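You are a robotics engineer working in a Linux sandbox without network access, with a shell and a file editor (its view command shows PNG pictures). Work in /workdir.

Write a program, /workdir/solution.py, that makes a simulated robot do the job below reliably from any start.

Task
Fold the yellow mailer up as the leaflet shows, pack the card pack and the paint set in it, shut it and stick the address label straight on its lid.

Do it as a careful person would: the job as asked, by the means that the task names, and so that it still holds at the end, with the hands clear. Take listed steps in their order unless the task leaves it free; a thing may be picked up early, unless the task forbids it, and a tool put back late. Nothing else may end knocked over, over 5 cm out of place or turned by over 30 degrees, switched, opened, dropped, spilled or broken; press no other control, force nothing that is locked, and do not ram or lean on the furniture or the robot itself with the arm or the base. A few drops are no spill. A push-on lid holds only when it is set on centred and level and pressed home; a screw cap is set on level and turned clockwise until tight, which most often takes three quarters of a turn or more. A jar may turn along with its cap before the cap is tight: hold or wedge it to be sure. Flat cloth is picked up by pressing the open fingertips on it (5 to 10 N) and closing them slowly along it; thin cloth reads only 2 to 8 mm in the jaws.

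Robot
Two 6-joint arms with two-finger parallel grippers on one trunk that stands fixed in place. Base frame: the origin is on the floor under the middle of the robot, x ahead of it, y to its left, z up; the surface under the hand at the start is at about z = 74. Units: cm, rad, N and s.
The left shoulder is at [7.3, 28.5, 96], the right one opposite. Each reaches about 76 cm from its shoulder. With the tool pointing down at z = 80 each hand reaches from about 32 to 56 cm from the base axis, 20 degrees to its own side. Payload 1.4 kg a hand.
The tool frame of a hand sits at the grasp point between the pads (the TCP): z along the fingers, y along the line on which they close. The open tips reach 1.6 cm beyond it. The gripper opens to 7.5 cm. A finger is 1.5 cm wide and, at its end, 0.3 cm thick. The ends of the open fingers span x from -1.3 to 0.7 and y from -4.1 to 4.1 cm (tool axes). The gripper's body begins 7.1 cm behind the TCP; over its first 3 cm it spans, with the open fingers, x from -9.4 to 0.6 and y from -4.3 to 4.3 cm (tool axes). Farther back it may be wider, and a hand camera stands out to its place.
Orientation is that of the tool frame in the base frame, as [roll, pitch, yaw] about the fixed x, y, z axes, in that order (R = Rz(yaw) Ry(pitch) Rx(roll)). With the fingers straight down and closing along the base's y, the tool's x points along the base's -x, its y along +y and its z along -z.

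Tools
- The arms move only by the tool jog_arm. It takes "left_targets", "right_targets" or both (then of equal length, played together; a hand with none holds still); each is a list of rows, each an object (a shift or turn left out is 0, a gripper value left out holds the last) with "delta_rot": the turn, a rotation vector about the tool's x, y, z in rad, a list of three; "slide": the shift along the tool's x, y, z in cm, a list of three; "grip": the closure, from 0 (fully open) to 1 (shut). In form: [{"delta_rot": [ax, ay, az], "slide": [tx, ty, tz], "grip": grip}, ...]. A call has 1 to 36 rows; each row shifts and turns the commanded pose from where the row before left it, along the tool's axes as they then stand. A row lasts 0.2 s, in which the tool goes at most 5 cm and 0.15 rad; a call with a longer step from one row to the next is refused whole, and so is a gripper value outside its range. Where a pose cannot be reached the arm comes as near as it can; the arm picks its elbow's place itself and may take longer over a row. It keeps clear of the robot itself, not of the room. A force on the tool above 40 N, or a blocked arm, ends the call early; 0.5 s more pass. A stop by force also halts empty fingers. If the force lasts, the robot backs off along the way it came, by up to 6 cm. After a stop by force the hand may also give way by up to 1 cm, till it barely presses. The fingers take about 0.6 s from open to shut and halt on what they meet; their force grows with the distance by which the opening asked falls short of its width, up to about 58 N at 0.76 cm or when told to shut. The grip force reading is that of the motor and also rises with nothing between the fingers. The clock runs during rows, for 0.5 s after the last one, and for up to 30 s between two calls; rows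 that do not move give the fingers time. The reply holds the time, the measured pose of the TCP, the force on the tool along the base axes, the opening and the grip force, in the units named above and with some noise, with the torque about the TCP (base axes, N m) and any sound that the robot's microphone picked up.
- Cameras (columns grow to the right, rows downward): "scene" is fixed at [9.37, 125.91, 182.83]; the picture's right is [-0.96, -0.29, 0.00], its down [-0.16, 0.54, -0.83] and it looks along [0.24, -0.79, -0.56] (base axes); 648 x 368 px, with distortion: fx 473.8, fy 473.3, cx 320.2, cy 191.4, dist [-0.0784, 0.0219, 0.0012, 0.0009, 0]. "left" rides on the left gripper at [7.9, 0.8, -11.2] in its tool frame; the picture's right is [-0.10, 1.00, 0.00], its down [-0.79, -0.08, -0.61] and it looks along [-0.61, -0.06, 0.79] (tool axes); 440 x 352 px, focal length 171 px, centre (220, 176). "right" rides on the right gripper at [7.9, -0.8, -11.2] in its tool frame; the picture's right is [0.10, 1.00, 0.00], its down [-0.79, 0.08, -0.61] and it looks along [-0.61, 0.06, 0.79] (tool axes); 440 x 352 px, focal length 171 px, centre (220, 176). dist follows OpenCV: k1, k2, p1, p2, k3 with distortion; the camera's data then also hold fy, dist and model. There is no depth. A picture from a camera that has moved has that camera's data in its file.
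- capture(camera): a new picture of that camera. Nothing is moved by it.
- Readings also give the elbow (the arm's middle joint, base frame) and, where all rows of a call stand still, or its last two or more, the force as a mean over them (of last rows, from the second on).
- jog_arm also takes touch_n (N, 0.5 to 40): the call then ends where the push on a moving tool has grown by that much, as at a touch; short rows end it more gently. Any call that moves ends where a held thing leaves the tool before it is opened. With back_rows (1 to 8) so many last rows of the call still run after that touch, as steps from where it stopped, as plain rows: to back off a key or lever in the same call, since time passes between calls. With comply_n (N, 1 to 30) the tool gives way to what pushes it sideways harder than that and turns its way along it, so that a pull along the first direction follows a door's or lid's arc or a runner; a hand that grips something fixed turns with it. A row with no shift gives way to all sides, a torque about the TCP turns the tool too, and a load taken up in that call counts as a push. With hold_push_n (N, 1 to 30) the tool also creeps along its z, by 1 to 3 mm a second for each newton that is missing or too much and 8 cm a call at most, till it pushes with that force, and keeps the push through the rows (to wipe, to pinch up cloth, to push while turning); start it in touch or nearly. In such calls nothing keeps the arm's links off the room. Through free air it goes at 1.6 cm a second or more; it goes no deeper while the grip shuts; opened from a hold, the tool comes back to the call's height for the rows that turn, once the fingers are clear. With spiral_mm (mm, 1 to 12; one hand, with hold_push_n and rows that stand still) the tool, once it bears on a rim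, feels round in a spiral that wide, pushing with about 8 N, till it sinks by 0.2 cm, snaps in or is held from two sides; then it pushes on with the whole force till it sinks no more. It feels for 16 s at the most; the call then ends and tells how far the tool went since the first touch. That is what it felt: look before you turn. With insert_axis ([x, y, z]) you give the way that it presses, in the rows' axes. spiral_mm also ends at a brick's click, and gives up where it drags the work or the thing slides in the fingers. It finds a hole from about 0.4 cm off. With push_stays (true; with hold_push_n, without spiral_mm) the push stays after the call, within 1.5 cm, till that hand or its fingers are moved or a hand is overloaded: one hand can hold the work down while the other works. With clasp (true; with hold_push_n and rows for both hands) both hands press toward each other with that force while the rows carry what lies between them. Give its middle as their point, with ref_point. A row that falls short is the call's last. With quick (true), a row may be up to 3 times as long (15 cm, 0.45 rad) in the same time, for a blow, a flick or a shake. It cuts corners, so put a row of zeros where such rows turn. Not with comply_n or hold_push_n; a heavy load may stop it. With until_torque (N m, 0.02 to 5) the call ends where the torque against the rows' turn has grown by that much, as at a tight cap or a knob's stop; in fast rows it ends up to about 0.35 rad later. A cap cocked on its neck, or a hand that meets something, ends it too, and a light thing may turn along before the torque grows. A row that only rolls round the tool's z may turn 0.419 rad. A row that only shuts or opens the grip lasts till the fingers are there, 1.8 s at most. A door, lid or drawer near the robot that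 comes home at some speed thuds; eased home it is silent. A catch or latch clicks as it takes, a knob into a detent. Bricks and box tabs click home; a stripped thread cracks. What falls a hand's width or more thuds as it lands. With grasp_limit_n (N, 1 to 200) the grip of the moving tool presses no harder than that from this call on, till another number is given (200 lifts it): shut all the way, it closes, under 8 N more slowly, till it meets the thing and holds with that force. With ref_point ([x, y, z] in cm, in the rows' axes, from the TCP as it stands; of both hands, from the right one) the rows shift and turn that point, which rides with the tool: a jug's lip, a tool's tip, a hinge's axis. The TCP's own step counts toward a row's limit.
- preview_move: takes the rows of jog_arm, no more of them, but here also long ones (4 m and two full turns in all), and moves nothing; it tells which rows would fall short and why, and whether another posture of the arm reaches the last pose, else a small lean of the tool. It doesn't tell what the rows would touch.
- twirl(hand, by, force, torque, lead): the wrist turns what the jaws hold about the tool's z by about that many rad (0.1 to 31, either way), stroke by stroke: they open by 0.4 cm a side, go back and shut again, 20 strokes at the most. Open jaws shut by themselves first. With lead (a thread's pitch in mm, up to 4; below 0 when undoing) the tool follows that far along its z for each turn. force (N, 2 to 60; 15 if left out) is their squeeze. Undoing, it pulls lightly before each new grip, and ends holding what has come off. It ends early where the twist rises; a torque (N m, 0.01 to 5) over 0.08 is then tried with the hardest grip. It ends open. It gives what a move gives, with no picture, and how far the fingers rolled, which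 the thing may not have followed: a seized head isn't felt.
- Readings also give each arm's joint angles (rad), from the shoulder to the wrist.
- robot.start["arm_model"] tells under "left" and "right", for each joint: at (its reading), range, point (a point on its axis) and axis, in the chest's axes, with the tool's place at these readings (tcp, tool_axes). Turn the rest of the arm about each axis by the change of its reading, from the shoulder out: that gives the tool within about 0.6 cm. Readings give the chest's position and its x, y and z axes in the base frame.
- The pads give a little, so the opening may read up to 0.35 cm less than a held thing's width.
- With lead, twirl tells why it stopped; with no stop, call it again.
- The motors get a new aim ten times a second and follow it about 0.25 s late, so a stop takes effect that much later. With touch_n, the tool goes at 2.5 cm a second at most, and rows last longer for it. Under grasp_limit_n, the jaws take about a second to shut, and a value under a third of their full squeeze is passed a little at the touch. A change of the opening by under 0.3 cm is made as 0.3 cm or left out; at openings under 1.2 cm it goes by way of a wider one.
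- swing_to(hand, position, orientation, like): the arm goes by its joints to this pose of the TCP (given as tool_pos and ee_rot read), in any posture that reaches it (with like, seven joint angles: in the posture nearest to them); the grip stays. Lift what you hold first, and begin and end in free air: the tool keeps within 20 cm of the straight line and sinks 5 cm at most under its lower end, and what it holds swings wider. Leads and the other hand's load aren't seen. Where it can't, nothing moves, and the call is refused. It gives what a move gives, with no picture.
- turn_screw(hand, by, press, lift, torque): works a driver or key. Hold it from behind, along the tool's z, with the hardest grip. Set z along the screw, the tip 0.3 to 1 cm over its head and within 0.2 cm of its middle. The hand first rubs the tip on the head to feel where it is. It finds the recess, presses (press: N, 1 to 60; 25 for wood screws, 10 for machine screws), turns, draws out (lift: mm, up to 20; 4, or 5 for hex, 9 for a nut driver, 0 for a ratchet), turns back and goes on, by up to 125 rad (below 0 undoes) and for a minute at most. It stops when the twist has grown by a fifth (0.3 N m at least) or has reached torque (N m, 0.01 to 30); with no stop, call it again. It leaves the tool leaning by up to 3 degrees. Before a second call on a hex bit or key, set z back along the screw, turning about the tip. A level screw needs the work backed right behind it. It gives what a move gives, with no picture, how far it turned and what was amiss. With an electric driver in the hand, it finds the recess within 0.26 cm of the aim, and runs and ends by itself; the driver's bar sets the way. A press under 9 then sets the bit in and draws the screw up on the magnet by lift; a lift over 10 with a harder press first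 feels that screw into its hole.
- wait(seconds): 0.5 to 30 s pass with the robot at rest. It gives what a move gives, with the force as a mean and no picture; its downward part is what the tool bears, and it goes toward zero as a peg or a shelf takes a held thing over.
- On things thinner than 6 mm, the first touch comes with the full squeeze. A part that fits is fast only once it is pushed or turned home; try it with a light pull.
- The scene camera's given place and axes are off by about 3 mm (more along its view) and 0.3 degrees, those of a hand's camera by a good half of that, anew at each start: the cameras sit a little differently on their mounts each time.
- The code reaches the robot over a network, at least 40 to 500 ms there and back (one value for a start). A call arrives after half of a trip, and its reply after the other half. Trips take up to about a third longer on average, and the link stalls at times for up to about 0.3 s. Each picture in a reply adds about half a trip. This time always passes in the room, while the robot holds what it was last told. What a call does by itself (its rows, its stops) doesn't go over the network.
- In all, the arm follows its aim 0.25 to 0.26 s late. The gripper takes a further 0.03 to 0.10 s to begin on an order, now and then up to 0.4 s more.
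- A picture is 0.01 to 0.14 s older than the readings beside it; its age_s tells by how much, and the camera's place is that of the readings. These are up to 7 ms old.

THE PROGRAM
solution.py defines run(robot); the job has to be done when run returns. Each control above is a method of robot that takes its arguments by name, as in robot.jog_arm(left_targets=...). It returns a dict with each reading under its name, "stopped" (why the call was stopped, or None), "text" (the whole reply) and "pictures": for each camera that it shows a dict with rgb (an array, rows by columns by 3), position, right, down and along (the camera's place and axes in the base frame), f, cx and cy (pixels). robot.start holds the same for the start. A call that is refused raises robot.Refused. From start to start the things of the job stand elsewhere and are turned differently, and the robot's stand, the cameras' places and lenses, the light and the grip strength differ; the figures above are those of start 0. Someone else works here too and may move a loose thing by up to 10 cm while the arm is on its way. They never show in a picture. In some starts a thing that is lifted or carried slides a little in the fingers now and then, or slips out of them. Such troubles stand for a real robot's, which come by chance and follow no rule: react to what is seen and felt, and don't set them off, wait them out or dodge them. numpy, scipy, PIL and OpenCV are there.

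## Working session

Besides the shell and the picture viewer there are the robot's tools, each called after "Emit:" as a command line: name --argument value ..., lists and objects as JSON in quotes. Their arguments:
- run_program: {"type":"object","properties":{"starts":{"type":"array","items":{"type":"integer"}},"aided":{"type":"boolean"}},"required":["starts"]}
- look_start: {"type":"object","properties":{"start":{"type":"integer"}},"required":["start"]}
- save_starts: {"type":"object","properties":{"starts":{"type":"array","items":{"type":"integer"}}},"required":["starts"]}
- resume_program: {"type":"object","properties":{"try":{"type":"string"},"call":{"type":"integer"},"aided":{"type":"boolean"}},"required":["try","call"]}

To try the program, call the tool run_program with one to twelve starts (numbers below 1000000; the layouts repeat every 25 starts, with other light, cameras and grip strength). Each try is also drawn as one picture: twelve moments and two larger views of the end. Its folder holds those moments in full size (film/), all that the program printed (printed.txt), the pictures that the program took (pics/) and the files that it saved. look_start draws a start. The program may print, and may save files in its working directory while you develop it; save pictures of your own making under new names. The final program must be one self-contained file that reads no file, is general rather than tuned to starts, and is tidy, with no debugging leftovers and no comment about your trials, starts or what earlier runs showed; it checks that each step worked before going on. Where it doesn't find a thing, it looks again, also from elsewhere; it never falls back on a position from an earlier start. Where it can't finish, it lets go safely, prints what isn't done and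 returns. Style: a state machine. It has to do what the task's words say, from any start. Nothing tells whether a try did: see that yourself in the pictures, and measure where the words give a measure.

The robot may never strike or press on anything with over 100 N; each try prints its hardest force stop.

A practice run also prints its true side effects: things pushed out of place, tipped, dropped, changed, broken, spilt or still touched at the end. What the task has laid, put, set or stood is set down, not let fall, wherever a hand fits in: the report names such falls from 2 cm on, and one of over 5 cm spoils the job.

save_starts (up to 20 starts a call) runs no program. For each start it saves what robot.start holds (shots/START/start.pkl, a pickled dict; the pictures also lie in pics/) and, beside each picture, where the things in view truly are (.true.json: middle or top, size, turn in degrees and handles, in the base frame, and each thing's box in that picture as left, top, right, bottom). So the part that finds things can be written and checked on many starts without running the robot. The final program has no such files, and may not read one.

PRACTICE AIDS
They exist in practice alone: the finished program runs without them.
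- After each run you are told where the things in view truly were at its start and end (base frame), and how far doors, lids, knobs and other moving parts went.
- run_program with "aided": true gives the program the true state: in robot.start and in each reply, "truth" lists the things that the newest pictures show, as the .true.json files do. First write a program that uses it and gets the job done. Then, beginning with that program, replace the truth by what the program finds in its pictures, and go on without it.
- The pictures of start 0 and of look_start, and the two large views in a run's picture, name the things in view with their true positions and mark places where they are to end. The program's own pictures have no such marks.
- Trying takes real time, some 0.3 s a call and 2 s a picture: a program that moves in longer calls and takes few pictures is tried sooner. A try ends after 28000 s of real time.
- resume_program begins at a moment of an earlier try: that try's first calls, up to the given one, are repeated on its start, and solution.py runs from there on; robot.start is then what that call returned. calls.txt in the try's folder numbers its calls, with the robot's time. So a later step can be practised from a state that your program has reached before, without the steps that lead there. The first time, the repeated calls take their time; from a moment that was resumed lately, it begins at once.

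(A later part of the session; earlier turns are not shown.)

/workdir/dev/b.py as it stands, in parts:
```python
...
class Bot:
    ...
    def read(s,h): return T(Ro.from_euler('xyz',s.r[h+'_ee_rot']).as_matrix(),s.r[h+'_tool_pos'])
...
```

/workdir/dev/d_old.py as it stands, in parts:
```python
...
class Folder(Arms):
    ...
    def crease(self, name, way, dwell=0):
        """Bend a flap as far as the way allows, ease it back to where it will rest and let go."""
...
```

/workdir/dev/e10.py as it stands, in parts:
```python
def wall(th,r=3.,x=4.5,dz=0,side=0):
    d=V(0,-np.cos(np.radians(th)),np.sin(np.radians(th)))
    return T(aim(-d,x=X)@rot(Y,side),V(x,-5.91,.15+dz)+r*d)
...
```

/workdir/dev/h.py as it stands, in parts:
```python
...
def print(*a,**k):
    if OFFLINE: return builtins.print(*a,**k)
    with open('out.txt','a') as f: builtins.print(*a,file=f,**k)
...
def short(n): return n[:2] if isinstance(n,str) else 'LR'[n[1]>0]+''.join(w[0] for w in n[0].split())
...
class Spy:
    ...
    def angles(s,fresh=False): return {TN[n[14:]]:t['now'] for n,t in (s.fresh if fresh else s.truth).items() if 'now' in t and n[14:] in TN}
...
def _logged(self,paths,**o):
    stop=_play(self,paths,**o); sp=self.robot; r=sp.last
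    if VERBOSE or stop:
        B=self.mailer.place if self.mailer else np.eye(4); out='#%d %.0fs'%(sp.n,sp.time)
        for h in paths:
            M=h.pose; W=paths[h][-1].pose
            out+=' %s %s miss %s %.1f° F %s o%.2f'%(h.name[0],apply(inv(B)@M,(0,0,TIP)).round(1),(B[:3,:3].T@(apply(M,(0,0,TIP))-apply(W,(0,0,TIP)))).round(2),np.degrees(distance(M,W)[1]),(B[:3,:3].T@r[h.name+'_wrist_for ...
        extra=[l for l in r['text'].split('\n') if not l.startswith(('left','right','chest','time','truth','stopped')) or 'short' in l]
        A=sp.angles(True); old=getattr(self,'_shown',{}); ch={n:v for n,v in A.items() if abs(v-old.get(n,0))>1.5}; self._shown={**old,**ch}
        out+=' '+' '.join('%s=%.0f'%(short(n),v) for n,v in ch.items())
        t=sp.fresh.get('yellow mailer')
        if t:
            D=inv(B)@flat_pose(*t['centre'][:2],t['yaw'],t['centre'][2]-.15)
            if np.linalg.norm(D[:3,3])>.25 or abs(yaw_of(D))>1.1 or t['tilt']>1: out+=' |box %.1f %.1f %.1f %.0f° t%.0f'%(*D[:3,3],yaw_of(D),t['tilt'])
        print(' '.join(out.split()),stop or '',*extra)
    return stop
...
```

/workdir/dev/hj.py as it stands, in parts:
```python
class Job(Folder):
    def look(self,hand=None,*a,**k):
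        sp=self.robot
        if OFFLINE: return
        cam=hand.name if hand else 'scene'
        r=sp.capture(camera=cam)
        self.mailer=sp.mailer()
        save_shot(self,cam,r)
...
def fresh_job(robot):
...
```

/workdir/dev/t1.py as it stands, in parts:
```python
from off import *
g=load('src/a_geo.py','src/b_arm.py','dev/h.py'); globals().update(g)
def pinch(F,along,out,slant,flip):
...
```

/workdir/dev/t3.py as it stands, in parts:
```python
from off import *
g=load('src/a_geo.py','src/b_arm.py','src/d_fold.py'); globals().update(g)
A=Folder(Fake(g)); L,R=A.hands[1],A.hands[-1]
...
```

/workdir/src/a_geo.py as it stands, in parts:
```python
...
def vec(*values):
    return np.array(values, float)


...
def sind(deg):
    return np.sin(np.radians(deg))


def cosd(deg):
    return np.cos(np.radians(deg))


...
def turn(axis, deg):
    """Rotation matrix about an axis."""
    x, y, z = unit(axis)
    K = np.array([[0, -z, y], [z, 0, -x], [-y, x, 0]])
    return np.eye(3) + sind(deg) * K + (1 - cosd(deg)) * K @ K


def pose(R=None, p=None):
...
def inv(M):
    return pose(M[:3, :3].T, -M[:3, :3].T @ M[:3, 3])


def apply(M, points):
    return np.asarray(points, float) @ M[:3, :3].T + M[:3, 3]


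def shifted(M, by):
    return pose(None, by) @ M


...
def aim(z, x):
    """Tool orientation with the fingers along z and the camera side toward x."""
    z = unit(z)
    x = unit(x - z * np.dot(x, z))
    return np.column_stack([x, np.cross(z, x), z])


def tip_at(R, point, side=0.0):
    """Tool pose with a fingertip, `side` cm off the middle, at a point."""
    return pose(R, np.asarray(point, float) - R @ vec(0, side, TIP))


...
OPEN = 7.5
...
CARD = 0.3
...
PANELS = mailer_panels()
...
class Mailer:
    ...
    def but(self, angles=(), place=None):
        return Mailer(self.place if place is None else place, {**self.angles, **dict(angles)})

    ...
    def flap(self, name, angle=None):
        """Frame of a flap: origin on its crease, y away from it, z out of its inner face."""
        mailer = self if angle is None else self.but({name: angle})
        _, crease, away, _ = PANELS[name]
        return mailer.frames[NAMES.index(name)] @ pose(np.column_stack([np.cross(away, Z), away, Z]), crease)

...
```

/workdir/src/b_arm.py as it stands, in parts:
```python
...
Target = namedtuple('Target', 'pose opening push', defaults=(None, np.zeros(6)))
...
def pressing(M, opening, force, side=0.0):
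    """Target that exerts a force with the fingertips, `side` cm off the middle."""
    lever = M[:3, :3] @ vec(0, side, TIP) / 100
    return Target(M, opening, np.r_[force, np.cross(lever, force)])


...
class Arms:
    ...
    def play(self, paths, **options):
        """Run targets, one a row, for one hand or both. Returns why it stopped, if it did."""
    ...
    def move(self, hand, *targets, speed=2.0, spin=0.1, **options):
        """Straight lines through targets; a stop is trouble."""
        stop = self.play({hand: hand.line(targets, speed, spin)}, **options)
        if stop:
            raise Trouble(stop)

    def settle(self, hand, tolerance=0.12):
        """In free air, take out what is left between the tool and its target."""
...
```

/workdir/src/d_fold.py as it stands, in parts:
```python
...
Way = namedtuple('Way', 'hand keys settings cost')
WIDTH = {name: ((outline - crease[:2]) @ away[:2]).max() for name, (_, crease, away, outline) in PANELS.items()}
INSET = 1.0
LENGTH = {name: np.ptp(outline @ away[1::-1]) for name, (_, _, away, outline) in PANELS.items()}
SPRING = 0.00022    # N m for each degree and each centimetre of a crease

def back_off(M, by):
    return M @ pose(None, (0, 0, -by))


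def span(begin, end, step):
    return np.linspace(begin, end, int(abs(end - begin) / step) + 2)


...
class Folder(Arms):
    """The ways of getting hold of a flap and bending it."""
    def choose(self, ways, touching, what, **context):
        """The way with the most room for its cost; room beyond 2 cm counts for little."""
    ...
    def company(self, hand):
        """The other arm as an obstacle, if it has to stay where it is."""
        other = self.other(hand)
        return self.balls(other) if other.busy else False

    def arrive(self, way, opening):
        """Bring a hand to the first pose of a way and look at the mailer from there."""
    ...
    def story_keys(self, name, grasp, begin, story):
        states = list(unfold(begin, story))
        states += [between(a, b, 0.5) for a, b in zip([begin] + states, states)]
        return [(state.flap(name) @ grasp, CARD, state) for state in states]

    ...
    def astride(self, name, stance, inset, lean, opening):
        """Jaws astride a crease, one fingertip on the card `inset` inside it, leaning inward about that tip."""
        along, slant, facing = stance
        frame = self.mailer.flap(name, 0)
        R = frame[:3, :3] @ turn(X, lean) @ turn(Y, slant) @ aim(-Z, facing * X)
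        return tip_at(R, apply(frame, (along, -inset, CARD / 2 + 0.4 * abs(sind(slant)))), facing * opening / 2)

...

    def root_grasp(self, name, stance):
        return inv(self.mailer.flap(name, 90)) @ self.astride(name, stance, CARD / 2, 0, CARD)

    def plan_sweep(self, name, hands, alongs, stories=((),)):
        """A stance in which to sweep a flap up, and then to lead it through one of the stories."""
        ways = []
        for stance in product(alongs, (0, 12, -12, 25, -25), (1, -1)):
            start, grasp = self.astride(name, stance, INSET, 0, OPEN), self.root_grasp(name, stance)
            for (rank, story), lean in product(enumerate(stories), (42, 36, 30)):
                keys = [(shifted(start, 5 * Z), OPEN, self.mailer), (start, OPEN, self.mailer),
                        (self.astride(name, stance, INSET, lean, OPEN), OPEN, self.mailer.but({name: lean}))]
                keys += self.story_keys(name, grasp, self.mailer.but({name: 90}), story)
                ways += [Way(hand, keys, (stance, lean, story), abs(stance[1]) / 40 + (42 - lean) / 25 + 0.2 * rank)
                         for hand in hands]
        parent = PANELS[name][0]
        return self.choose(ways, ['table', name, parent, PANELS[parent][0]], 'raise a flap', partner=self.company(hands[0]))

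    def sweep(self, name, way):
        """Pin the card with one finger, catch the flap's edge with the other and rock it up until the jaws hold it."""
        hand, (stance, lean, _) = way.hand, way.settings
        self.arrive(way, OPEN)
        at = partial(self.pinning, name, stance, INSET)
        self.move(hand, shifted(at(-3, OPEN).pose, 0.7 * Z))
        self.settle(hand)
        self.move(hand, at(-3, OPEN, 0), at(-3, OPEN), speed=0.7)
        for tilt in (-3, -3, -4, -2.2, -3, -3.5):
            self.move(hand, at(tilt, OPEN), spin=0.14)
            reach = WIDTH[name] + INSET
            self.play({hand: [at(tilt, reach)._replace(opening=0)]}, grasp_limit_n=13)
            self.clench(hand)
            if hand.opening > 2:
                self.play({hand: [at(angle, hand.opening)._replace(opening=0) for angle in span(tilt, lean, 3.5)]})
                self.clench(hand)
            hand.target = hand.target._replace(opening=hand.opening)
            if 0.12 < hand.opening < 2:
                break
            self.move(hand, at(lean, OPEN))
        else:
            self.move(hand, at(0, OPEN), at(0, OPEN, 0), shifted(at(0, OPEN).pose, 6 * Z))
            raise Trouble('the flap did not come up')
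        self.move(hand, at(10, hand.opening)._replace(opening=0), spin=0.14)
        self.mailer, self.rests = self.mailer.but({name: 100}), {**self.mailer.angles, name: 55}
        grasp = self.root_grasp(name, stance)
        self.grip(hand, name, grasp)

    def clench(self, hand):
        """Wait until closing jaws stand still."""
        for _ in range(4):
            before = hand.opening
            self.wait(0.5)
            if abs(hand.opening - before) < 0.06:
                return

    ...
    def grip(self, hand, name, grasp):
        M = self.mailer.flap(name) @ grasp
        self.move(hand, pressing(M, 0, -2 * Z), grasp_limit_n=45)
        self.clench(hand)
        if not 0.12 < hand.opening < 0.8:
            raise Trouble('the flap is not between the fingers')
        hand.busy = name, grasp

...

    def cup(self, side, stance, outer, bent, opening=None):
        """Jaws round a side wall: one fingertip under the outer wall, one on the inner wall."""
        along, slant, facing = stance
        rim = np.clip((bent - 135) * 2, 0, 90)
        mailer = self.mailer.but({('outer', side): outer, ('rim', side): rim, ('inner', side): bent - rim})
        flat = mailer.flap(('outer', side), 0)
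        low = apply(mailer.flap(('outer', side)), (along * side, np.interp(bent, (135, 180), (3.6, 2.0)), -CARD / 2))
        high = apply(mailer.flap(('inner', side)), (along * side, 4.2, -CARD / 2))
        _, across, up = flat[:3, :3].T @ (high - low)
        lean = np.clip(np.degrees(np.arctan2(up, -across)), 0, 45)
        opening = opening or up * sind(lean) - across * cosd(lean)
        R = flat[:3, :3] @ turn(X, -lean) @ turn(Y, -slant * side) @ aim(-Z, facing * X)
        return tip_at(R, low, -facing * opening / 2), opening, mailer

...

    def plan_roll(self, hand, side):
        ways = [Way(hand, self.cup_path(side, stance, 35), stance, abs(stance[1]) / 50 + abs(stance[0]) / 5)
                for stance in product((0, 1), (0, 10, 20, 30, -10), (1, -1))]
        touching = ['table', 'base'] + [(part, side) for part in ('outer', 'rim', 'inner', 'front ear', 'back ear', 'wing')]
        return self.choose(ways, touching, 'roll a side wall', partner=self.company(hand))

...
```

Emit:
run_program --starts '[1,26]' --aided true

```text
start 1: the program ran to its end; ended at 76 s after 48 calls; force stops 0; side effects: none; picture: runs/025_start1/film.png
truly, at the start (base frame, cm): yellow mailer middle [36.7, 1.4, 74.1], turned -88.0 degrees; card pack middle [44.5, -31.8, 76.0], turned -172.0 degrees; yellow mailer inside top [37.1, 1.4, 74.3], turned -88.0 degrees; paint set middle [45.1, -41.8, 76.0], turned -179.0 degrees; address label middle [42.7, 30.3, 81.5], turned -73.0 degrees; yellow mailer left front ear middle [27.6, 12.8, 74.1], turned to -0.0 degrees (shut 90.0, open 0.0); yellow mailer left outer wall middle [36.4, 13.8, 74.1], turned to -0.0 degrees (shut 90.0, open 0.0); yellow mailer left wall top middle [36.3, 17.2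, 74.1], turned to 0.0 degrees (shut 90.0, open 0.0); yellow mailer front wall middle [27.8, 1.2, 74.1], turned to 0.0 degrees (shut 90.0, open 0.0); yellow mailer left inner wall middle [36.2, 20.5, 74.1], turned to 0.0 degrees (shut 90.0, open 0.0); yellow mailer left back ear middle [45.2, 13.3, 74.1], turned to 0.0 degrees (shut 90.0, open 0.0); yellow mailer back wall middle [45.7, 1.7, 74.1], turned to -0.0 degrees (shut 90.0, open 0.0); yellow mailer right inner wall middle [37.2, -17.7, 74.1], turned to 0.0 degrees (shut 90.0, open 0.0); yellow mailer right wall top middle [37.1, -14.3, 74.1], turned to 0.0 degrees (shut 90.0, open 0.0); yellow mailer right front ear middle [28.2, -10.4, 74.1], turned to -0.0 degrees (shut 90.0, open 0.0); yellow mailer right outer wall middle [37.1, -11.0, 74.1], turned to -0.0 degrees (shut 90.0, open 0.0)
truly, at the end (base frame, cm): yellow mailer middle [35.6, 1.6, 74.2], turned -89.0 degrees; card pack middle [44.5, -31.8, 76.0], turned -172.0 degrees; yellow mailer inside top [36.0, 1.6, 74.3], turned -89.0 degrees; paint set middle [45.1, -41.8, 76.0], turned -179.0 degrees; address label middle [42.7, 30.3, 81.5], turned -73.0 degrees; yellow mailer front wall middle [27.1, 1.5, 75.5], turned to 27.5 degrees (shut 90.0, open 0.0); yellow mailer right front ear middle [27.3, -10.1, 75.5], turned to 0.0 degrees (shut 90.0, open 0.0); yellow mailer right outer wall middle [35.8, -10.8, 74.2], turned to 0.3 degrees (shut 90.0, open 0.0); yellow mailer right wall top middle [35.8, -14.2, 74.2], turned to -0.0 degrees (shut 90.0, open 0.0); yellow mailer left front ear middle [27.0, 13.1, 75.5], turned to -0.0 degrees (shut 90.0, open 0.0); yellow mailer right inner wall middle [35.9, -17.5, 74.2], turned to -0.0 degrees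 (shut 90.0, open 0.0); yellow mailer back wall middle [44.6, 1.7, 74.2], turned to -0.0 degrees (shut 90.0, open 0.0); yellow mailer right back ear middle [44.6, -9.9, 74.2], turned to 0.1 degrees (shut 90.0, open 0.0); yellow mailer left outer wall middle [35.5, 14.0, 74.2], turned to 0.1 degrees (shut 90.0, open 0.0); yellow mailer left inner wall middle [35.4, 20.7, 74.2], turned to -0.0 degrees (shut 90.0, open 0.0); yellow mailer left wall top middle [35.4, 17.4, 74.2], turned to -0.1 degrees (shut 90.0, open 0.0)
truly, parts that move: yellow mailer left front ear turns from 90 (shut) to 0 (open) degrees: -0 at the start, -0 to -0 on the way, -0 at the end; yellow mailer left outer wall turns from 90 (shut) to 0 (open) degrees: -0 at the start, -0 to 0.3 on the way, 0.1 at the end; yellow mailer left wall top turns from 90 (shut) to 0 (open) degrees: 0 at the start, -0.1 to 0 on the way, -0.1 at the end; yellow mailer front wall turns from 90 (shut) to 0 (open) degrees: 0 at the start, 0 to 57.7 on the way, 27.5 at the end; yellow mailer left inner wall turns from 90 (shut) to 0 (open) degrees: 0 at the start, 0 to 0 on the way, -0 at the end; yellow mailer left back ear turns from 90 (shut) to 0 (open) degrees: 0 at the start, 0 to 0 on the way, -0 at the end; yellow mailer back wall turns from 90 (shut) to 0 (open) degrees: -0 at the start, -0.2 to 0.1 on the way, -0 at the end; yellow mailer right inner wall turns from 90 (shut) to 0 (open) degrees: 0 at the start, 0 to 0 on the way, -0 at the end

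start 26: the program ran to its end; ended at 99 s after 66 calls; force stops 0; side effects: parcel right roll is still touched; parcel right inner is still touched; picture: runs/025_start26/film.png
truly, at the start (base frame, cm): yellow mailer middle [36.7, 1.4, 74.1], turned -88.0 degrees; card pack middle [44.5, -31.8, 76.0], turned -172.0 degrees; yellow mailer inside top [37.1, 1.4, 74.3], turned -88.0 degrees; paint set middle [45.1, -41.8, 76.0], turned -179.0 degrees; address label middle [42.7, 30.3, 81.5], turned -73.0 degrees; yellow mailer right inner wall middle [37.2, -17.7, 74.1], turned to 0.0 degrees (shut 90.0, open 0.0); yellow mailer front wall middle [27.8, 1.2, 74.1], turned to 0.0 degrees (shut 90.0, open 0.0); yellow mailer left front ear middle [27.6, 12.8, 74.1], turned to -0.0 degrees (shut 90.0, open 0.0); yellow mailer left outer wall middle [36.4, 13.8, 74.1], turned to -0.0 degrees (shut 90.0, open 0.0); yellow mailer right wall top middle [37.1, -14.3, 74.1], turned to 0.0 degrees (shut 90.0, open 0.0); yellow mailer left wall top middle [36.3, 17.2, 74.1], turned to 0.0 degrees (shut 90.0, open 0.0); yellow mailer right outer wall middle [37.1, -11.0, 74.1], turned to -0.0 degrees (shut 90.0, open 0.0); yellow mailer right front ear middle [28.2, -10.4, 74.1], turned to -0.0 degrees (shut 90.0, open 0.0); yellow mailer left inner wall middle [36.2, 20.5, 74.1], turned to 0.0 degrees (shut 90.0, open 0.0); yellow mailer back wall middle [45.7, 1.7, 74.1], turned to -0.0 degrees (shut 90.0, open 0.0); yellow mailer left back ear middle [45.2, 13.3, 74.1], turned to 0.0 degrees (shut 90.0, open 0.0)
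truly, at the end (base frame, cm): yellow mailer middle [37.0, 0.8, 78.1], turned -88.0 degrees; card pack middle [44.5, -31.8, 76.0], turned -172.0 degrees; yellow mailer inside top [37.4, 0.8, 78.3], turned -88.0 degrees; paint set middle [45.1, -41.8, 76.0], turned -179.0 degrees; address label middle [42.7, 30.3, 81.5], turned -73.0 degrees; yellow mailer right inner wall middle [37.2, -7.4, 87.5], turned to 98.2 degrees (shut 90.0, open 0.0); yellow mailer right outer wall middle [37.3, -9.2, 83.5], turned to 55.7 degrees (shut 90.0, open 0.0); yellow mailer right wall top middle [37.3, -10.3, 86.8], turned to 2.3 degrees (shut 90.0, open 0.0); yellow mailer left outer wall middle [36.7, 12.8, 75.2], turned to 6.3 degrees (shut 90.0, open 0.0); yellow mailer right front ear middle [28.5, -10.7, 81.2], turned to 0.0 degrees (shut 90.0, open 0.0); yellow mailer right back ear middle [46.1, -10.2, 81.3], turned to 0.0 degrees (shut 90.0, open 0.0); yellow mailer left wall top middle [36.6, 16.1, 74.6], turned to 2.8 degrees (shut 90.0, open 0.0); yellow mailer left front ear middle [27.9, 11.7, 75.0], turned to 0.9 degrees (shut 90.0, open 0.0); yellow mailer front wall middle [28.1, 0.5, 78.1], turned to 0.3 degrees (shut 90.0, open 0.0); yellow mailer left back ear middle [45.5, 12.2, 75.1], turned to 0.9 degrees (shut 90.0, open 0.0); yellow mailer left inner wall middle [36.5, 19.4, 74.4], turned to 2.5 degrees (shut 90.0, open 0.0)
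truly, parts that move: yellow mailer right inner wall turns from 90 (shut) to 0 (open) degrees: 0 at the start, -0.2 to 135.8 on the way, 98.2 at the end; yellow mailer front wall turns from 90 (shut) to 0 (open) degrees: 0 at the start, 0 to 0.3 on the way, 0.3 at the end; yellow mailer left front ear turns from 90 (shut) to 0 (open) degrees: -0 at the start, -0 to 14.8 on the way, 0.9 at the end; yellow mailer left outer wall turns from 90 (shut) to 0 (open) degrees: -0 at the start, -0 to 15.7 on the way, 6.3 at the end; yellow mailer right wall top turns from 90 (shut) to 0 (open) degrees: 0 at the start, -7.5 to 14.3 on the way, 2.3 at the end; yellow mailer left wall top turns from 90 (shut) to 0 (open) degrees: 0 at the start, 0 to 2.8 on the way, 2.8 at the end; yellow mailer right outer wall turns from 90 (shut) to 0 (open) degrees: -0 at the start, -0.1 to 91.6 on the way, 55.7 at the end; yellow mailer right front ear turns from 90 (shut) to 0 (open) degrees: -0 at the start, -0 to -0 on the way, 0 at the end
```

```bash
cd /workdir/runs; sed -i 's/ miss / m/; s/\. / /g; s/\.\]/]/g' 025_start*/out.txt; cat 025_start1/out.txt | cut -c1-160; echo; cat 025_start26/out.txt| cut -c1-160
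```

```text
 > raise a flap right ((-4.5, 0, -1), 30, (, fr=128)) ease [4.5 4.1 3.8 2.6 2.6 2.6 2.6]
#1 3s l [-28.2 -4.7 19.6] m[ 0.12 -0.04 0.1 ] 0.3° F [1 0 1] o7.50 
#2 8s r [ 4.5 -8.7 5.3] m[-0.03 0 0.04] 0.5° F [ 0 -0 0] o7.50 
#4 10s r [ 4.4 -8.6 0.8] m[-0.14 0.09 -0 ] 0.3° F [ 1 -0 1] o7.50 
#5 11s r [ 4.5 -8.7 0.7] m[ 0.01 -0.06 -0.15] 0.1° F [-1 1 -1] o7.50 
#6 12s r [ 4.5 -8.6 0.8] m[ 0.04 0.06 -0.04] 0.2° F [-1 -0 -1] o7.50 
#7 13s r [ 4.5 -8.9 0.1] m[-0.04 -0.25 0.01] 0.9° F [-0 1 18] o7.45 
#8 14s r [ 4.5 -8.9 0.1] m[-0.03 -0.24 0.01] 0.9° F [ 0 1 19] o7.45 
#9 15s r [ 4.5 -8.6 0.1] m[ 0.04 -0.19 -0 ] 0.6° F [ 1 -0 16] o6.79 
#11 19s r [ 4.6 -7.7 1.7] m[ 0.05 0.14 -0.25] 0.9° F [ 1 -2 14] o5.26 fr=8 
#16 25s r [ 4.4 -9.4 2.5] m[-0.14 -1.23 0.29] 2.9° F [-2 1 15] o7.41 |box -0.1 -0.7 0.0 -0° t0 
#17 27s r [ 4.3 -10 0.3] m[-0.21 -1.37 0.16] 3.2° F [-2 -1 17] o7.49 |box -0.1 -0.7 -0.1 -0° t0 
#18 28s r [ 4.3 -9.5 0.2] m[-0.23 -1.09 0.08] 2.2° F [-2 -1 17] o6.31 |box -0.1 -0.8 0.0 -0° t0 
#20 32s r [ 4.3 -9 2 ] m[-0.18 -1.35 0.12] 2.5° F [ 2 -5 15] o5.73 fr=40 |box -0.2 -0.5 -0.1 -0° t0 
#22 34s r [ 4.3 -9.7 2.5] m[-0.17 -1.58 0.3 ] 3.4° F [-2 1 15] o7.41 fr=15 |box -0.2 -0.5 0.0 -0° t0 
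#23 36s r [ 4.4 -10.4 0.3] m[-0.15 -1.74 0.22] 4.0° F [-1 -1 16] o7.49 |box -0.2 -0.5 0.0 -0° t0 
#24 38s r [ 4.3 -9.6 0.2] m[-0.16 -1.19 0.11] 2.5° F [-3 -1 18] o5.67 fr=13 |box -0.2 -0.7 0.0 -0° t0 
#26 42s r [ 4.4 -9.1 2 ] m[-0.12 -1.69 0.32] 3.2° F [ 2 -6 17] o5.61 fr=47 |box -0.2 -0.7 -0.1 -0° t0 
#28 44s r [ 4.4 -9.9 2.5] m[-0.09 -1.69 0.34] 4.1° F [-1 -0 16] o7.41 fr=20 |box -0.2 -0.7 0.0 -0° t0 
#29 46s r [ 4.3 -10.5 0.4] m[-0.16 -1.87 0.22] 4.2° F [-2 -0 18] o7.48 fr=17 |box -0.2 -0.7 0.0 -0° t0 
#30 47s r [ 4.4 -9.8 0.3] m[-0.13 -1.35 0.12] 2.8° F [-0 -0 16] o5.67 |box -0.2 -0.9 0.0 -0° t0 
#32 51s r [ 4.4 -9.2 2.1] m[-0.06 -1.84 0.36] 3.7° F [ 1 -5 16] o5.57 fr=50 |box -0.2 -0.8 -0.1 -0° t0 
#34 53s r [ 4.5 -10 2.5] m[-0.03 -1.88 0.36] 4.4° F [-2 2 15] o7.41 fr=22 |box -0.2 -0.8 0.0 -0° t0 
#35 55s r [ 4.5 -10.7 0.4] m[ 0.03 -2.05 0.29] 5.0° F [-2 -1 18] o7.48 fr=20 |box -0.2 -0.8 0.0 -0° t0 
#36 56s r [ 4.5 -10.3 0.3] m[ 0.02 -1.83 0.2 ] 4.2° F [ 1 -3 18] o6.45 |box -0.2 -1.0 0.0 -0° t0 
#39 61s r [ 4.6 -9.3 2.1] m[ 0.06 -1.99 0.38] 4.3° F [-2 -2 17] o5.52 fr=53 |box -0.2 -1.0 -0.1 -0° t0 
#41 63s r [ 4.4 -10.1 2.6] m[-0.06 -1.99 0.41] 4.6° F [-2 1 16] o7.39 fr=26 |box -0.2 -1.0 0.0 -0° t0 
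#42 64s r [ 4.5 -10.8 0.3] m[-0.01 -2.13 0.25] 4.9° F [-2 -2 18] o7.46 fr=24 |box -0.2 -1.0 0.0 -0° t0 
#43 66s r [ 4.5 -10 0.3] m[ 0.01 -1.53 0.18] 3.8° F [-1 -2 16] o5.46 |box -0.2 -1.2 0.0 -0° t0 
#45 70s r [ 4.5 -9.3 2 ] m[ 0.03 -2.05 0.33] 3.9° F [-0 -6 17] o5.33 fr=58 |box -0.2 -1.2 -0.1 -0° t0 
#47 73s r [ 4.4 -10.2 2.6] m[-0.07 -2.03 0.41] 4.8° F [-3 2 14] o7.41 fr=29 |box -0.2 -1.2 0.0 -0° t0 
#48 76s r [ 4.6 -8.8 6.2] m[ 0.07 -0.1 -0.11] 0.2° F [-0 0 -1] o7.49 |box -0.2 -1.1 0.0 -0° t0 
TROUBLE the flap did not come up

 > raise a flap right ((2, 12, 1), 42, (Ri=126, Ro=45 Ri=81, Ro=88 Ri=38)) ease [5.3 3.6 3.1 2.8 2.8 2.8 2.8 2.8 2.8]
 > roll a side wall right (0, 0, 1) ease [8.8 2.5 5.4 6.2 6.2 5.6 4.9 4.3]
 > hold the mailer down left xy -7.8 -0.7 yaw -38 tilt 40 ease [1.7 2.9 2.9 2.9]
#1 4s r [30.9 -6.3 19.5] m[ 0.06 -0.04 0.01] 0.3° F [-1 2 1] o7.50 
#2 7s l [-7 -0.1 6.3] m[-0.02 -0.09 -0.09] 0.0° F [ 1 1 -1] o0.42 
#4 10s l [-6.7 -0.3 0.7] m[ 0.33 -0.34 0.32] 1.4° F [-4 -4 25] o0.32 
#5 12s r [18.8 -1.8 5.1] m[-0.1 0.18 -0.27] 0.3° F [ 0 -0 1] o7.50 
#7 13s r [18.8 -1.9 0.8] m[-0.03 0.07 -0.1 ] 0.2° F [-1 -0 1] o7.50 
#8 14s r [18.9 -2.2 0.6] m[ 0.04 -0.21 -0.27] 0.1° F [-2 3 -2] o7.50 
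#9 14s r [19 -2.2 0.7] m[ 0.15 -0.22 -0.16] 0.4° F [-1 0 -2] o7.50 
#10 15s r [18.9 -1.9 0.9] m[ 0.01 0.09 -0.01] 0.2° F [ 0 1 -1] o7.50 
#11 16s r [18.9 -1.9 0.2] m[0.09 0.09 0.04] 1.2° F [-3 3 16] o7.47 
#12 17s r [18.9 -1.9 0.2] m[0.09 0.08 0.03] 1.2° F [-2 0 16] o7.47 
#13 18s r [18.8 -2 0.2] m[0.22 0.04 0.01] 1.1° F [ 0 -0 16] o6.98 
#15 24s r [18.3 -2 2.6] m[ 0.6 0.03 -0.08] 1.3° F [ 4 1 12] o5.78 Ri=43 Rr=2 
#17 26s r [18.9 -2 3.2] m[0.97 0.03 0.29] 2.8° F [-1 2 12] o7.39 Ri=18 Rr=-1 
#18 27s r [20.1 -2 0.3] m[ 1.21 -0.05 0.13] 3.1° F [-0 0 15] o7.49 Ri=12 
#19 28s r [19.4 -2 0.3] m[ 0.86 -0.05 0.08] 2.2° F [ 2 -1 16] o6.29 
#22 34s r [18.2 -2 2.6] m[ 0.93 -0.04 0.28] 1.6° F [ 5 -1 16] o5.74 Ri=53 Rr=1 
#24 36s r [18.9 -2 3.2] m[0.96 0.04 0.29] 2.6° F [-0 1 15] o7.39 Ri=24 Rr=-1 
#25 38s r [20.1 -2 0.3] m[ 1.21 -0.04 0.17] 3.2° F [ 2 2 16] o7.49 Ri=16 
#26 38s r [19.5 -2.1 0.3] m[ 0.95 -0.07 0.11] 2.4° F [ 2 1 17] o6.53 
#29 44s r [18.1 -2.1 2.6] m[ 0.88 -0.08 0.26] 1.8° F [ 5 -1 17] o5.66 Ri=59 
#31 46s r [18.9 -2 3.2] m[ 0.96 -0 0.31] 2.8° F [-1 1 13] o7.39 Ri=28 
#32 48s r [20 -2.1 0.4] m[ 1.14 -0.07 0.18] 3.0° F [ 1 3 16] o7.49 Ri=21 
#33 49s r [19.1 -2.1 0.3] m[ 0.53 -0.11 0.08] 1.2° F [ 1 -0 14] o5.71 
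#35 54s r [18.1 -2.1 2.6] m[ 0.87 -0.13 0.28] 1.8° F [ 3 0 16] o5.47 Ri=63 
#37 56s r [18.8 -2 3.2] m[0.94 0.04 0.26] 2.6° F [-1 2 14] o7.36 Ri=32 
#38 58s r [19.9 -2.1 0.3] m[ 1.02 -0.14 0.13] 2.8° F [ 1 2 16] o7.46 Ri=26 
#39 59s r [18.9 -2.2 0.2] m[ 0.36 -0.17 0.03] 1.0° F [ 1 1 15] o5.62 
#42 65s r [16.7 -2.2 1.3] m[-0.4 -0.22 -0.91] 2.2° F [ 3 0 14] o2.14 Ri=100 Rr=9 
#45 68s r [16.1 -2.2 0.5] m[ 0.86 -0.15 0.08] 2.3° F [-0 2 15] o0.27 Ri=103 Rr=-0 
#46 69s r [16.2 -2.1 0.6] m[ 0.15 -0.07 0.18] 1.1° F [-2 0 4] o0.21 Ri=100 Rr=2 
#48 72s r [15.9 -2.2 0.7] m[-0.03 -0.18 0.32] 0.4° F [ 4 -3 4] o0.19 Ri=112 Rr=14 
#49 74s r [14.3 -2.1 4.9] m[ 0.36 -0.14 -0.28] 0.8° F [ 3 -0 -2] o0.21 Ri=82 Rr=6 Ro=38 
#50 76s r [ 9 -2.2 7.3] m[-0.47 -0.2 0.16] 1.2° F [ 7 -4 0] o0.21 Ri=34 Rr=-1 Ro=92 
#51 78s r [14.3 -2 5.2] m[ 0.11 -0.02 0.15] 0.6° F [-1 2 -0] o0.21 Ri=62 Ro=43 
#52 80s r [12.3 -3.7 11.6] m[-0.03 -0.25 -0.07] 0.1° F [1 1 0] o3.01 
 => lifted Ro=43 Ri=62 [37   1.2] -89
== CK 53 lifted t=80 Ri=62 Ro=43
 > roll a side wall right (0, 0, 1) ease [8.7 1.7 4.5 6.2 6.2 5.6 4.9 4.3]
#54 84s r [14.7 -0.1 9.6] m[ 0.07 -0.06 -0.07] 0.5° F [ 0 1 -0] o7.49 
#56 86s r [ 8.9 -0.2 5.5] m[-0.3 -0.23 0.12] 0.8° F [ 0 -1 -2] o7.49 Ro=50 
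#57 87s r [ 8.6 -0.2 5.3] m[ 0.66 -0.23 -0.68] 2.3° F [5 0 0] o6.78 Ri=71 Ro=58 
#58 88s r [ 8.6 -0.2 4.5] m[ 1.39 -0.22 -0.8 ] 3.8° F [ 6 -1 0] o5.94 Ri=91 Rr=-8 
#59 90s r [ 7.4 -0.2 4 ] m[-0.12 -0.25 -0.15] 0.4° F [ 3 -3 0] o5.92 Rr=-4 Ro=74 
#60 92s r [ 7.3 -0.2 3.5] m[-0.87 -0.25 0.54] 1.6° F [ 2 -4 0] o5.90 Ro=80 Rr=1 
#61 93s r [ 8.8 -0.3 3 ] m[-0.13 -0.27 0.85] 0.3° F [ 2 -2 6] o5.90 Ri=101 Ro=68 Rr=4 
#62 93s r [ 9.5 -0.2 2.7] m[ 0.54 -0.24 0.5 ] 1.6° F [ 1 -1 3] o5.90 Ro=62 Ri=107 
#63 94s r [11.8 -0.3 0.7] m[ 2.89 -0.28 -1.47] 6.8° F [4 0 7] o5.86 Ro=39 Ri=136 
#64 97s r [8.3 0 8.3] m[-0.66 0.05 -1.89] 1.1° F [-1 -0 -8] o5.90 Ri=98 Ro=55 Lo=16 Lfe=15 Lbe=14 ba=3 |box -0.1 0.2 2.4 1° t16 
#65 99s l [-7.1 -0.4 7.4] m[ 0.13 -0.06 0.03] 0.9° F [-0 1 -1] o0.42 Lo=6 Lr=3 Lfe=1 Lbe=1 Li=2 ba=-0 |box 0.4 -0.0 3.9 1° t16 
 => rolled Ro=56 Rr=2 Ri=98 Lo=6 Lr=3 Li=2 [37   0.8] -88
== CK 66 rolled t=99 Ri=98 Lo=6 Rr=2 Lr=3 Ro=56 Li=2
```

```bash
cd /workdir; python3 - <<'E'
s=open('src/d_fold.py').read()
a=s.index("    def root_grasp("); b=s.index("    def clench(")
s=s[:a]+'''    def root_grasp(self, name, stance):
        """Tool pose in a flap's frame with the whole flap between the fingers."""
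        M = shifted(self.astride(name, stance, CARD / 2, 0, CARD), (0.6 + 0.6 * abs(sind(stance[1]))) * Z)
        return inv(self.mailer.flap(name, 90)) @ M

    def scoop_path(self, name, stance):
        """The outer finger slides along the table, under a raised flap, up to its crease."""
        end = self.mailer.flap(name, SCOOP) @ self.root_grasp(name, stance) @ pose(None, (0, stance[2] * 2.3, 0))
        begin = shifted(end, self.mailer.flap(name, 0)[:3, 1] * (WIDTH[name] + 0.6))
        return [shifted(begin, 2 * Z), begin, end]

    def plan_raise(self, name, hands, alongs, stories=((),)):
        """A stance in which to raise a flat flap, and then to lead it through one of the stories."""
        ways = []
        for stance in product(alongs, (0, 12, -12, 25, -25), (1, -1)):
            start, grasp = self.astride(name, stance, INSET, 0, OPEN), self.root_grasp(name, stance)
            _, begin, end = self.scoop_path(name, stance)
            for (rank, story), lean in product(enumerate(stories), (42, 36, 30)):
                keys = [(shifted(start, 5 * Z), OPEN, self.mailer), (start, OPEN, self.mailer),
                        (self.astride(name, stance, INSET, lean, OPEN), OPEN, self.mailer.but({name: lean})),
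                        (begin, 4.9, self.mailer), (end, 4.9, self.mailer.but({name: SCOOP}))]
                keys += self.story_keys(name, grasp, self.mailer.but({name: SCOOP}), story)
                ways += [Way(hand, keys, (stance, lean, story), abs(stance[1]) / 40 + (42 - lean) / 25 + 0.2 * rank)
                         for hand in hands]
        parent = PANELS[name][0]
        return self.choose(ways, ['table', name, parent, PANELS[parent][0]], 'raise a flap', partner=self.company(hands[0]))

    def flip(self, name, way, press=24, squeeze=18, step=6):
        """Pin the card with one finger, catch the flap's edge with the other and tip the hand over."""
        hand, (stance, lean, _) = way.hand, way.settings
        at = partial(self.pinning, name, stance, INSET, force=press)
        reach = WIDTH[name] * cosd(self.mailer.angles[name]) + INSET
        asked = reach - 2.4
        self.move(hand, Target(shifted(at(-3, OPEN).pose, 0.7 * Z), OPEN))
        self.settle(hand)
        self.move(hand, at(-3, OPEN, force=0), at(-3, OPEN), speed=0.7)
        self.play({hand: [at(-3, reach)._replace(opening=asked)]}, grasp_limit_n=squeeze)
        self.clench(hand)
        caught = hand.opening
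        self.play({hand: [at(angle, caught - 1.2 * angle / 42)._replace(opening=asked) for angle in span(0, lean, step)]})
        held = hand.opening > asked + 0.35
        hand.target = hand.target._replace(opening=hand.opening)
        self.move(hand, at(lean - 12, OPEN, force=4), Target(shifted(at(5, OPEN).pose, 2.5 * Z)), spin=0.14)
        return held

    def scoop(self, name, way):
        hand, stance = way.hand, way.settings[0]
        above, begin, end = self.scoop_path(name, stance)
        self.move(hand, Target(above, 4.9), spin=0.14)
        self.move(hand, begin)
        self.settle(hand, 0.2)
        self.move(hand, pressing(end, 4.9, -3 * self.mailer.flap(name, 0)[:3, 1]), speed=1.2)
        self.mailer, self.rests = self.mailer.but({name: SCOOP}), {**self.mailer.angles, name: 27}
        self.grip(hand, name, self.root_grasp(name, stance))

'''+s[b:]
s=s.replace("INSET = 1.0\n","INSET = 1.0\nSCOOP = 62\n")
s=s.replace("""        self.move(hand, pressing(M, 0, -2 * Z), grasp_limit_n=45)""","""        self.move(hand, Target(M, 0), grasp_limit_n=45)""")
a=s.index("    def cup("); b=s.index("    def plan_roll(")
s=s[:a]+'''    def cup(self, side, stance, outer, bent, lean, slack):
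        """Jaws round a side wall: one fingertip on the inner wall, the other `slack` cm outside the outer wall."""
        along, slant, facing = stance
        rim = np.clip((bent - 135) * 2, 0, 90)
        mailer = self.mailer.but({('outer', side): outer, ('rim', side): rim, ('inner', side): bent - rim})
        R = mailer.flap(('outer', side), 0)[:3, :3] @ turn(X, -lean) @ turn(Y, -slant * side) @ aim(-Z, facing * X)
        touch = apply(mailer.flap(('inner', side)), (along * side, 3.9, -CARD / 2))
        corner = apply(mailer.flap(('rim', side)), (0, 0, 0))
        opening = min(facing * R[:, 1] @ (touch - corner) + CARD / 2 + slack, OPEN)
        return tip_at(R, touch, facing * opening / 2), opening, mailer

    def cup_path(self, side, stance, step):
        outer = self.mailer.angles['outer', side]
        bent = self.mailer.angles['rim', side] + self.mailer.angles['inner', side]
        stages = [(outer - 5, bent - 10, 45, 3.0), ((outer + 90) / 2, max(bent, 88), 35, 1.4), (91, max(bent, 112), 15, 0.8),
                  (91, 140, 0, 0), (91, 180, 0, 0)]
        keys = [self.cup(side, stance, *(vec(*a) * (1 - t) + vec(*b) * t))
                for a, b in zip(stages, stages[1:]) for t in np.arange(0, 1, step)] + [self.cup(side, stance, *stages[-1])]
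        return [(back_off(keys[0][0], 5), keys[0][1], self.mailer)] + keys

'''+s[b:]
s=s.replace("self.cup_path(side, stance, 35)","self.cup_path(side, stance, 1)")
a=s.index("        self.arrive(way, OPEN)\n        keys = self.cup_path(side, way.settings, 8)")
s=s[:a]+'''        self.arrive(way, way.keys[0][1])
        keys = self.cup_path(side, way.settings, 0.2)
        targets = [pressing(M, opening, -2.5 * mailer.flap(('outer', side))[:3, 1] * (i > 2))
                   for i, (M, opening, mailer) in enumerate(keys)]
        for i in range(0, len(targets), 3):
            self.move(hand, *targets[i:i + 3], grasp_limit_n=15)
        M = keys[-1][0]
        if hand.opening < 3:
            self.move(hand, Target(M, 0), grasp_limit_n=45)
            self.move(hand, pressing(M, 0, -12 * Z), pressing(M, 0, -12 * Z))
        self.move(hand, Target(M, hand.opening), Target(M, OPEN))
        self.move(hand, back_off(M, 8))
'''
open('src/d_fold.py','w').write(s)
s=open('dev/h.py').read()
s=s.replace("print(' '.join(out.split()),stop or '',*extra)","print(' '.join(out.split()).replace(' miss ',' m').replace('. ',' ').replace('.]',']').replace('[ ','[').replace('0.','.'),stop or '',*extra)".replace(".replace('0.','.')",""))
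open('dev/h.py','w').write(s)
E
cat > dev/x6.py <<'E'
VERBOSE=False
def main(robot):
    job=fresh_job(robot); L,R=job.hands[1],job.hands[-1]; sp=job.robot
    P=[(16,13,3.5),(24,18,6),(24,18,3.5),(30,22,8),(16,13,8),(24,14,6)][VAR%6]
    for n,h,al in [(('inner',1),R,[0]),(('front ear',1),R,[0]),(('back ear',1),R,[0]),(('wing',1),R,[0]),('front',R if VAR<6 else L,[4,-4]),(('inner',-1),L,[0]),(('back ear',-1),L,[0]),(('wing',-1),L,[0]),(('front ear',-1),L,[0])]:
        try: w=Folder.choose.__globals__['_choose'] and job.plan_raise(n,[h],al)
        except Trouble: continue
        job.arrive(w,OPEN); out=''
        for k in range(3):
            held=job.flip(n,w,*P); job.look(h); out+=' %d:%.0f'%(held,job.mailer.angles[n])
            if job.mailer.angles[n]>11: break
        job.move(h,shifted(h.target.pose,4*Z))
        print('@',P,short(n),w.settings[:2],out)
E
cd dev; ./o x6.py | grep -v '>' | head -20; ./mk dev/x6.py
```

```text
@ (16, 13, 3.5) Ri ((0, 0, 1), 42)  0:0 0:0 0:0
@ (16, 13, 3.5) Rfe ((0, -12, 1), 30)  0:-0 0:-0 0:-0
@ (16, 13, 3.5) Rbe ((0, 25, 1), 42)  0:0 0:0 0:0
  best [ 6.3  4.7 -1.7  6.1  4.1] right ((0, 25, 1), 30, ()) reach:-1.7 j3:2.7
  best [ 4.5  4.4  0.9 -2.1  1.6] right ((-4, -12, -1), 42, ()) trunk/body:-2.1 Rfe/finger0:4.5
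  best [ 3.1  1.1  3.1 -0.2  1.1] left ((0, -25, -1), 42, ()) feeder/finger9:-0.2 trunk/cam:3.6
@ (16, 13, 3.5) Lbe ((0, -12, -1), 36)  0:0 0:0 0:0
@ (16, 13, 3.5) Lw ((0, -25, -1), 30)  0:0 0:0 0:0
@ (16, 13, 3.5) Lfe ((0, 12, -1), 36)  0:-0 0:-0 0:-0
cpu 1.2571091651916504
```

```bash
cd /workdir; python3 - <<'E'
s=open('src/d_fold.py').read()
a=s.index("    def scoop_path("); b=s.index("    def flip(")
s=s[:a]+'''    def scoop_path(self, name, stance, steep, count):
        """The outer finger gets below the edge of a raised flap, pushes it up and slides down to its crease."""
        end = self.mailer.flap(name, steep) @ self.root_grasp(name, stance) @ pose(None, (0, stance[2] * 2.3, 0))
        rest, down = max(self.mailer.angles[name], 14), -self.mailer.flap(name, steep)[:3, 1]
        edge = lambda angle: apply(self.mailer.flap(name, angle), (0, WIDTH[name], 0))
        path = []
        for angle in np.linspace(rest, steep, count):
            M = shifted(end, edge(angle) - edge(steep))
            back = np.interp(angle, (steep - 48, steep), (WIDTH[name] - 2.2, 0))
            path.append(shifted(M, -down * max(back, (end[2, 3] - M[2, 3]) / -down[2])))
        begin = shifted(path[0], self.mailer.flap(name, 0)[:3, 1])
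        return [shifted(begin, 2 * Z), begin] + path

    def plan_raise(self, name, hands, alongs, stories=((),)):
        """A stance in which to raise a flat flap, and then to lead it through one of the stories."""
        ways = []
        for stance in product(alongs, (0, 12, -12, 25, -25), (1, -1)):
            start, grasp = self.astride(name, stance, INSET, 0, OPEN), self.root_grasp(name, stance)
            scoops = {steep: self.scoop_path(name, stance, steep, 2) for steep in (70, 85)}
            for (rank, story), lean, steep in product(enumerate(stories), (42, 36, 30), scoops):
                keys = [(shifted(start, 5 * Z), OPEN, self.mailer), (start, OPEN, self.mailer),
                        (self.astride(name, stance, INSET, lean, OPEN), OPEN, self.mailer.but({name: lean})),
                        (scoops[steep][1], 4.9, self.mailer), (scoops[steep][-1], 4.9, self.mailer.but({name: steep}))]
                keys += self.story_keys(name, grasp, self.mailer.but({name: steep}), story)
                cost = abs(stance[1]) / 40 + (42 - lean) / 25 + (steep - 70) / 50 + 0.2 * rank
                ways += [Way(hand, keys, (stance, lean, story, steep), cost) for hand in hands]
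        parent = PANELS[name][0]
        return self.choose(ways, ['table', name, parent, PANELS[parent][0]], 'raise a flap', partner=self.company(hands[0]))

'''+s[b:]
s=s.replace("hand, (stance, lean, _) = way.hand, way.settings","hand, (stance, lean, _, _) = way.hand, way.settings")
a=s.index("    def scoop("); b=s.index("    def clench(")
s=s[:a]+'''    def scoop(self, name, way):
        hand, (stance, _, _, steep) = way.hand, way.settings
        above, begin, *path = self.scoop_path(name, stance, steep, 8)
        self.move(hand, Target(above, 4.9), begin, spin=0.14)
        self.settle(hand, 0.2)
        self.move(hand, *(pressing(M, 4.9, -4 * self.mailer.flap(name, 0)[:3, 1]) for M in path), speed=1.2)
        self.mailer, self.rests = self.mailer.but({name: steep}), {**self.mailer.angles, name: 0.45 * steep}
        self.grip(hand, name, self.root_grasp(name, stance))

'''+s[b:]
s=s.replace("SCOOP = 62\n","")
open('src/d_fold.py','w').write(s)
E
cd dev; ./o x6.py | grep -v '>' | head -20; ./mk dev/x6.py
```

```text
@ (16, 13, 3.5) Ri ((0, 0, 1), 42)  0:0 0:0 0:0
@ (16, 13, 3.5) Rfe ((0, -12, 1), 30)  0:-0 0:-0 0:-0
@ (16, 13, 3.5) Rbe ((0, 25, 1), 42)  0:0 0:0 0:0
  best [ 6.3  4.7 -1.7  6.   4.1] right ((0, 25, 1), 30, (), 70) reach:-1.7 j3:2.7
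@ (16, 13, 3.5) fr ((-4, 0, -1), 30)  0:0 0:0 0:0
@ (16, 13, 3.5) Li ((0, -25, -1), 42)  0:0 0:0 0:0
@ (16, 13, 3.5) Lbe ((0, -25, -1), 42)  0:0 0:0 0:0
@ (16, 13, 3.5) Lw ((0, -25, -1), 30)  0:0 0:0 0:0
@ (16, 13, 3.5) Lfe ((0, 12, -1), 36)  0:-0 0:-0 0:-0
cpu 2.164940357208252
```

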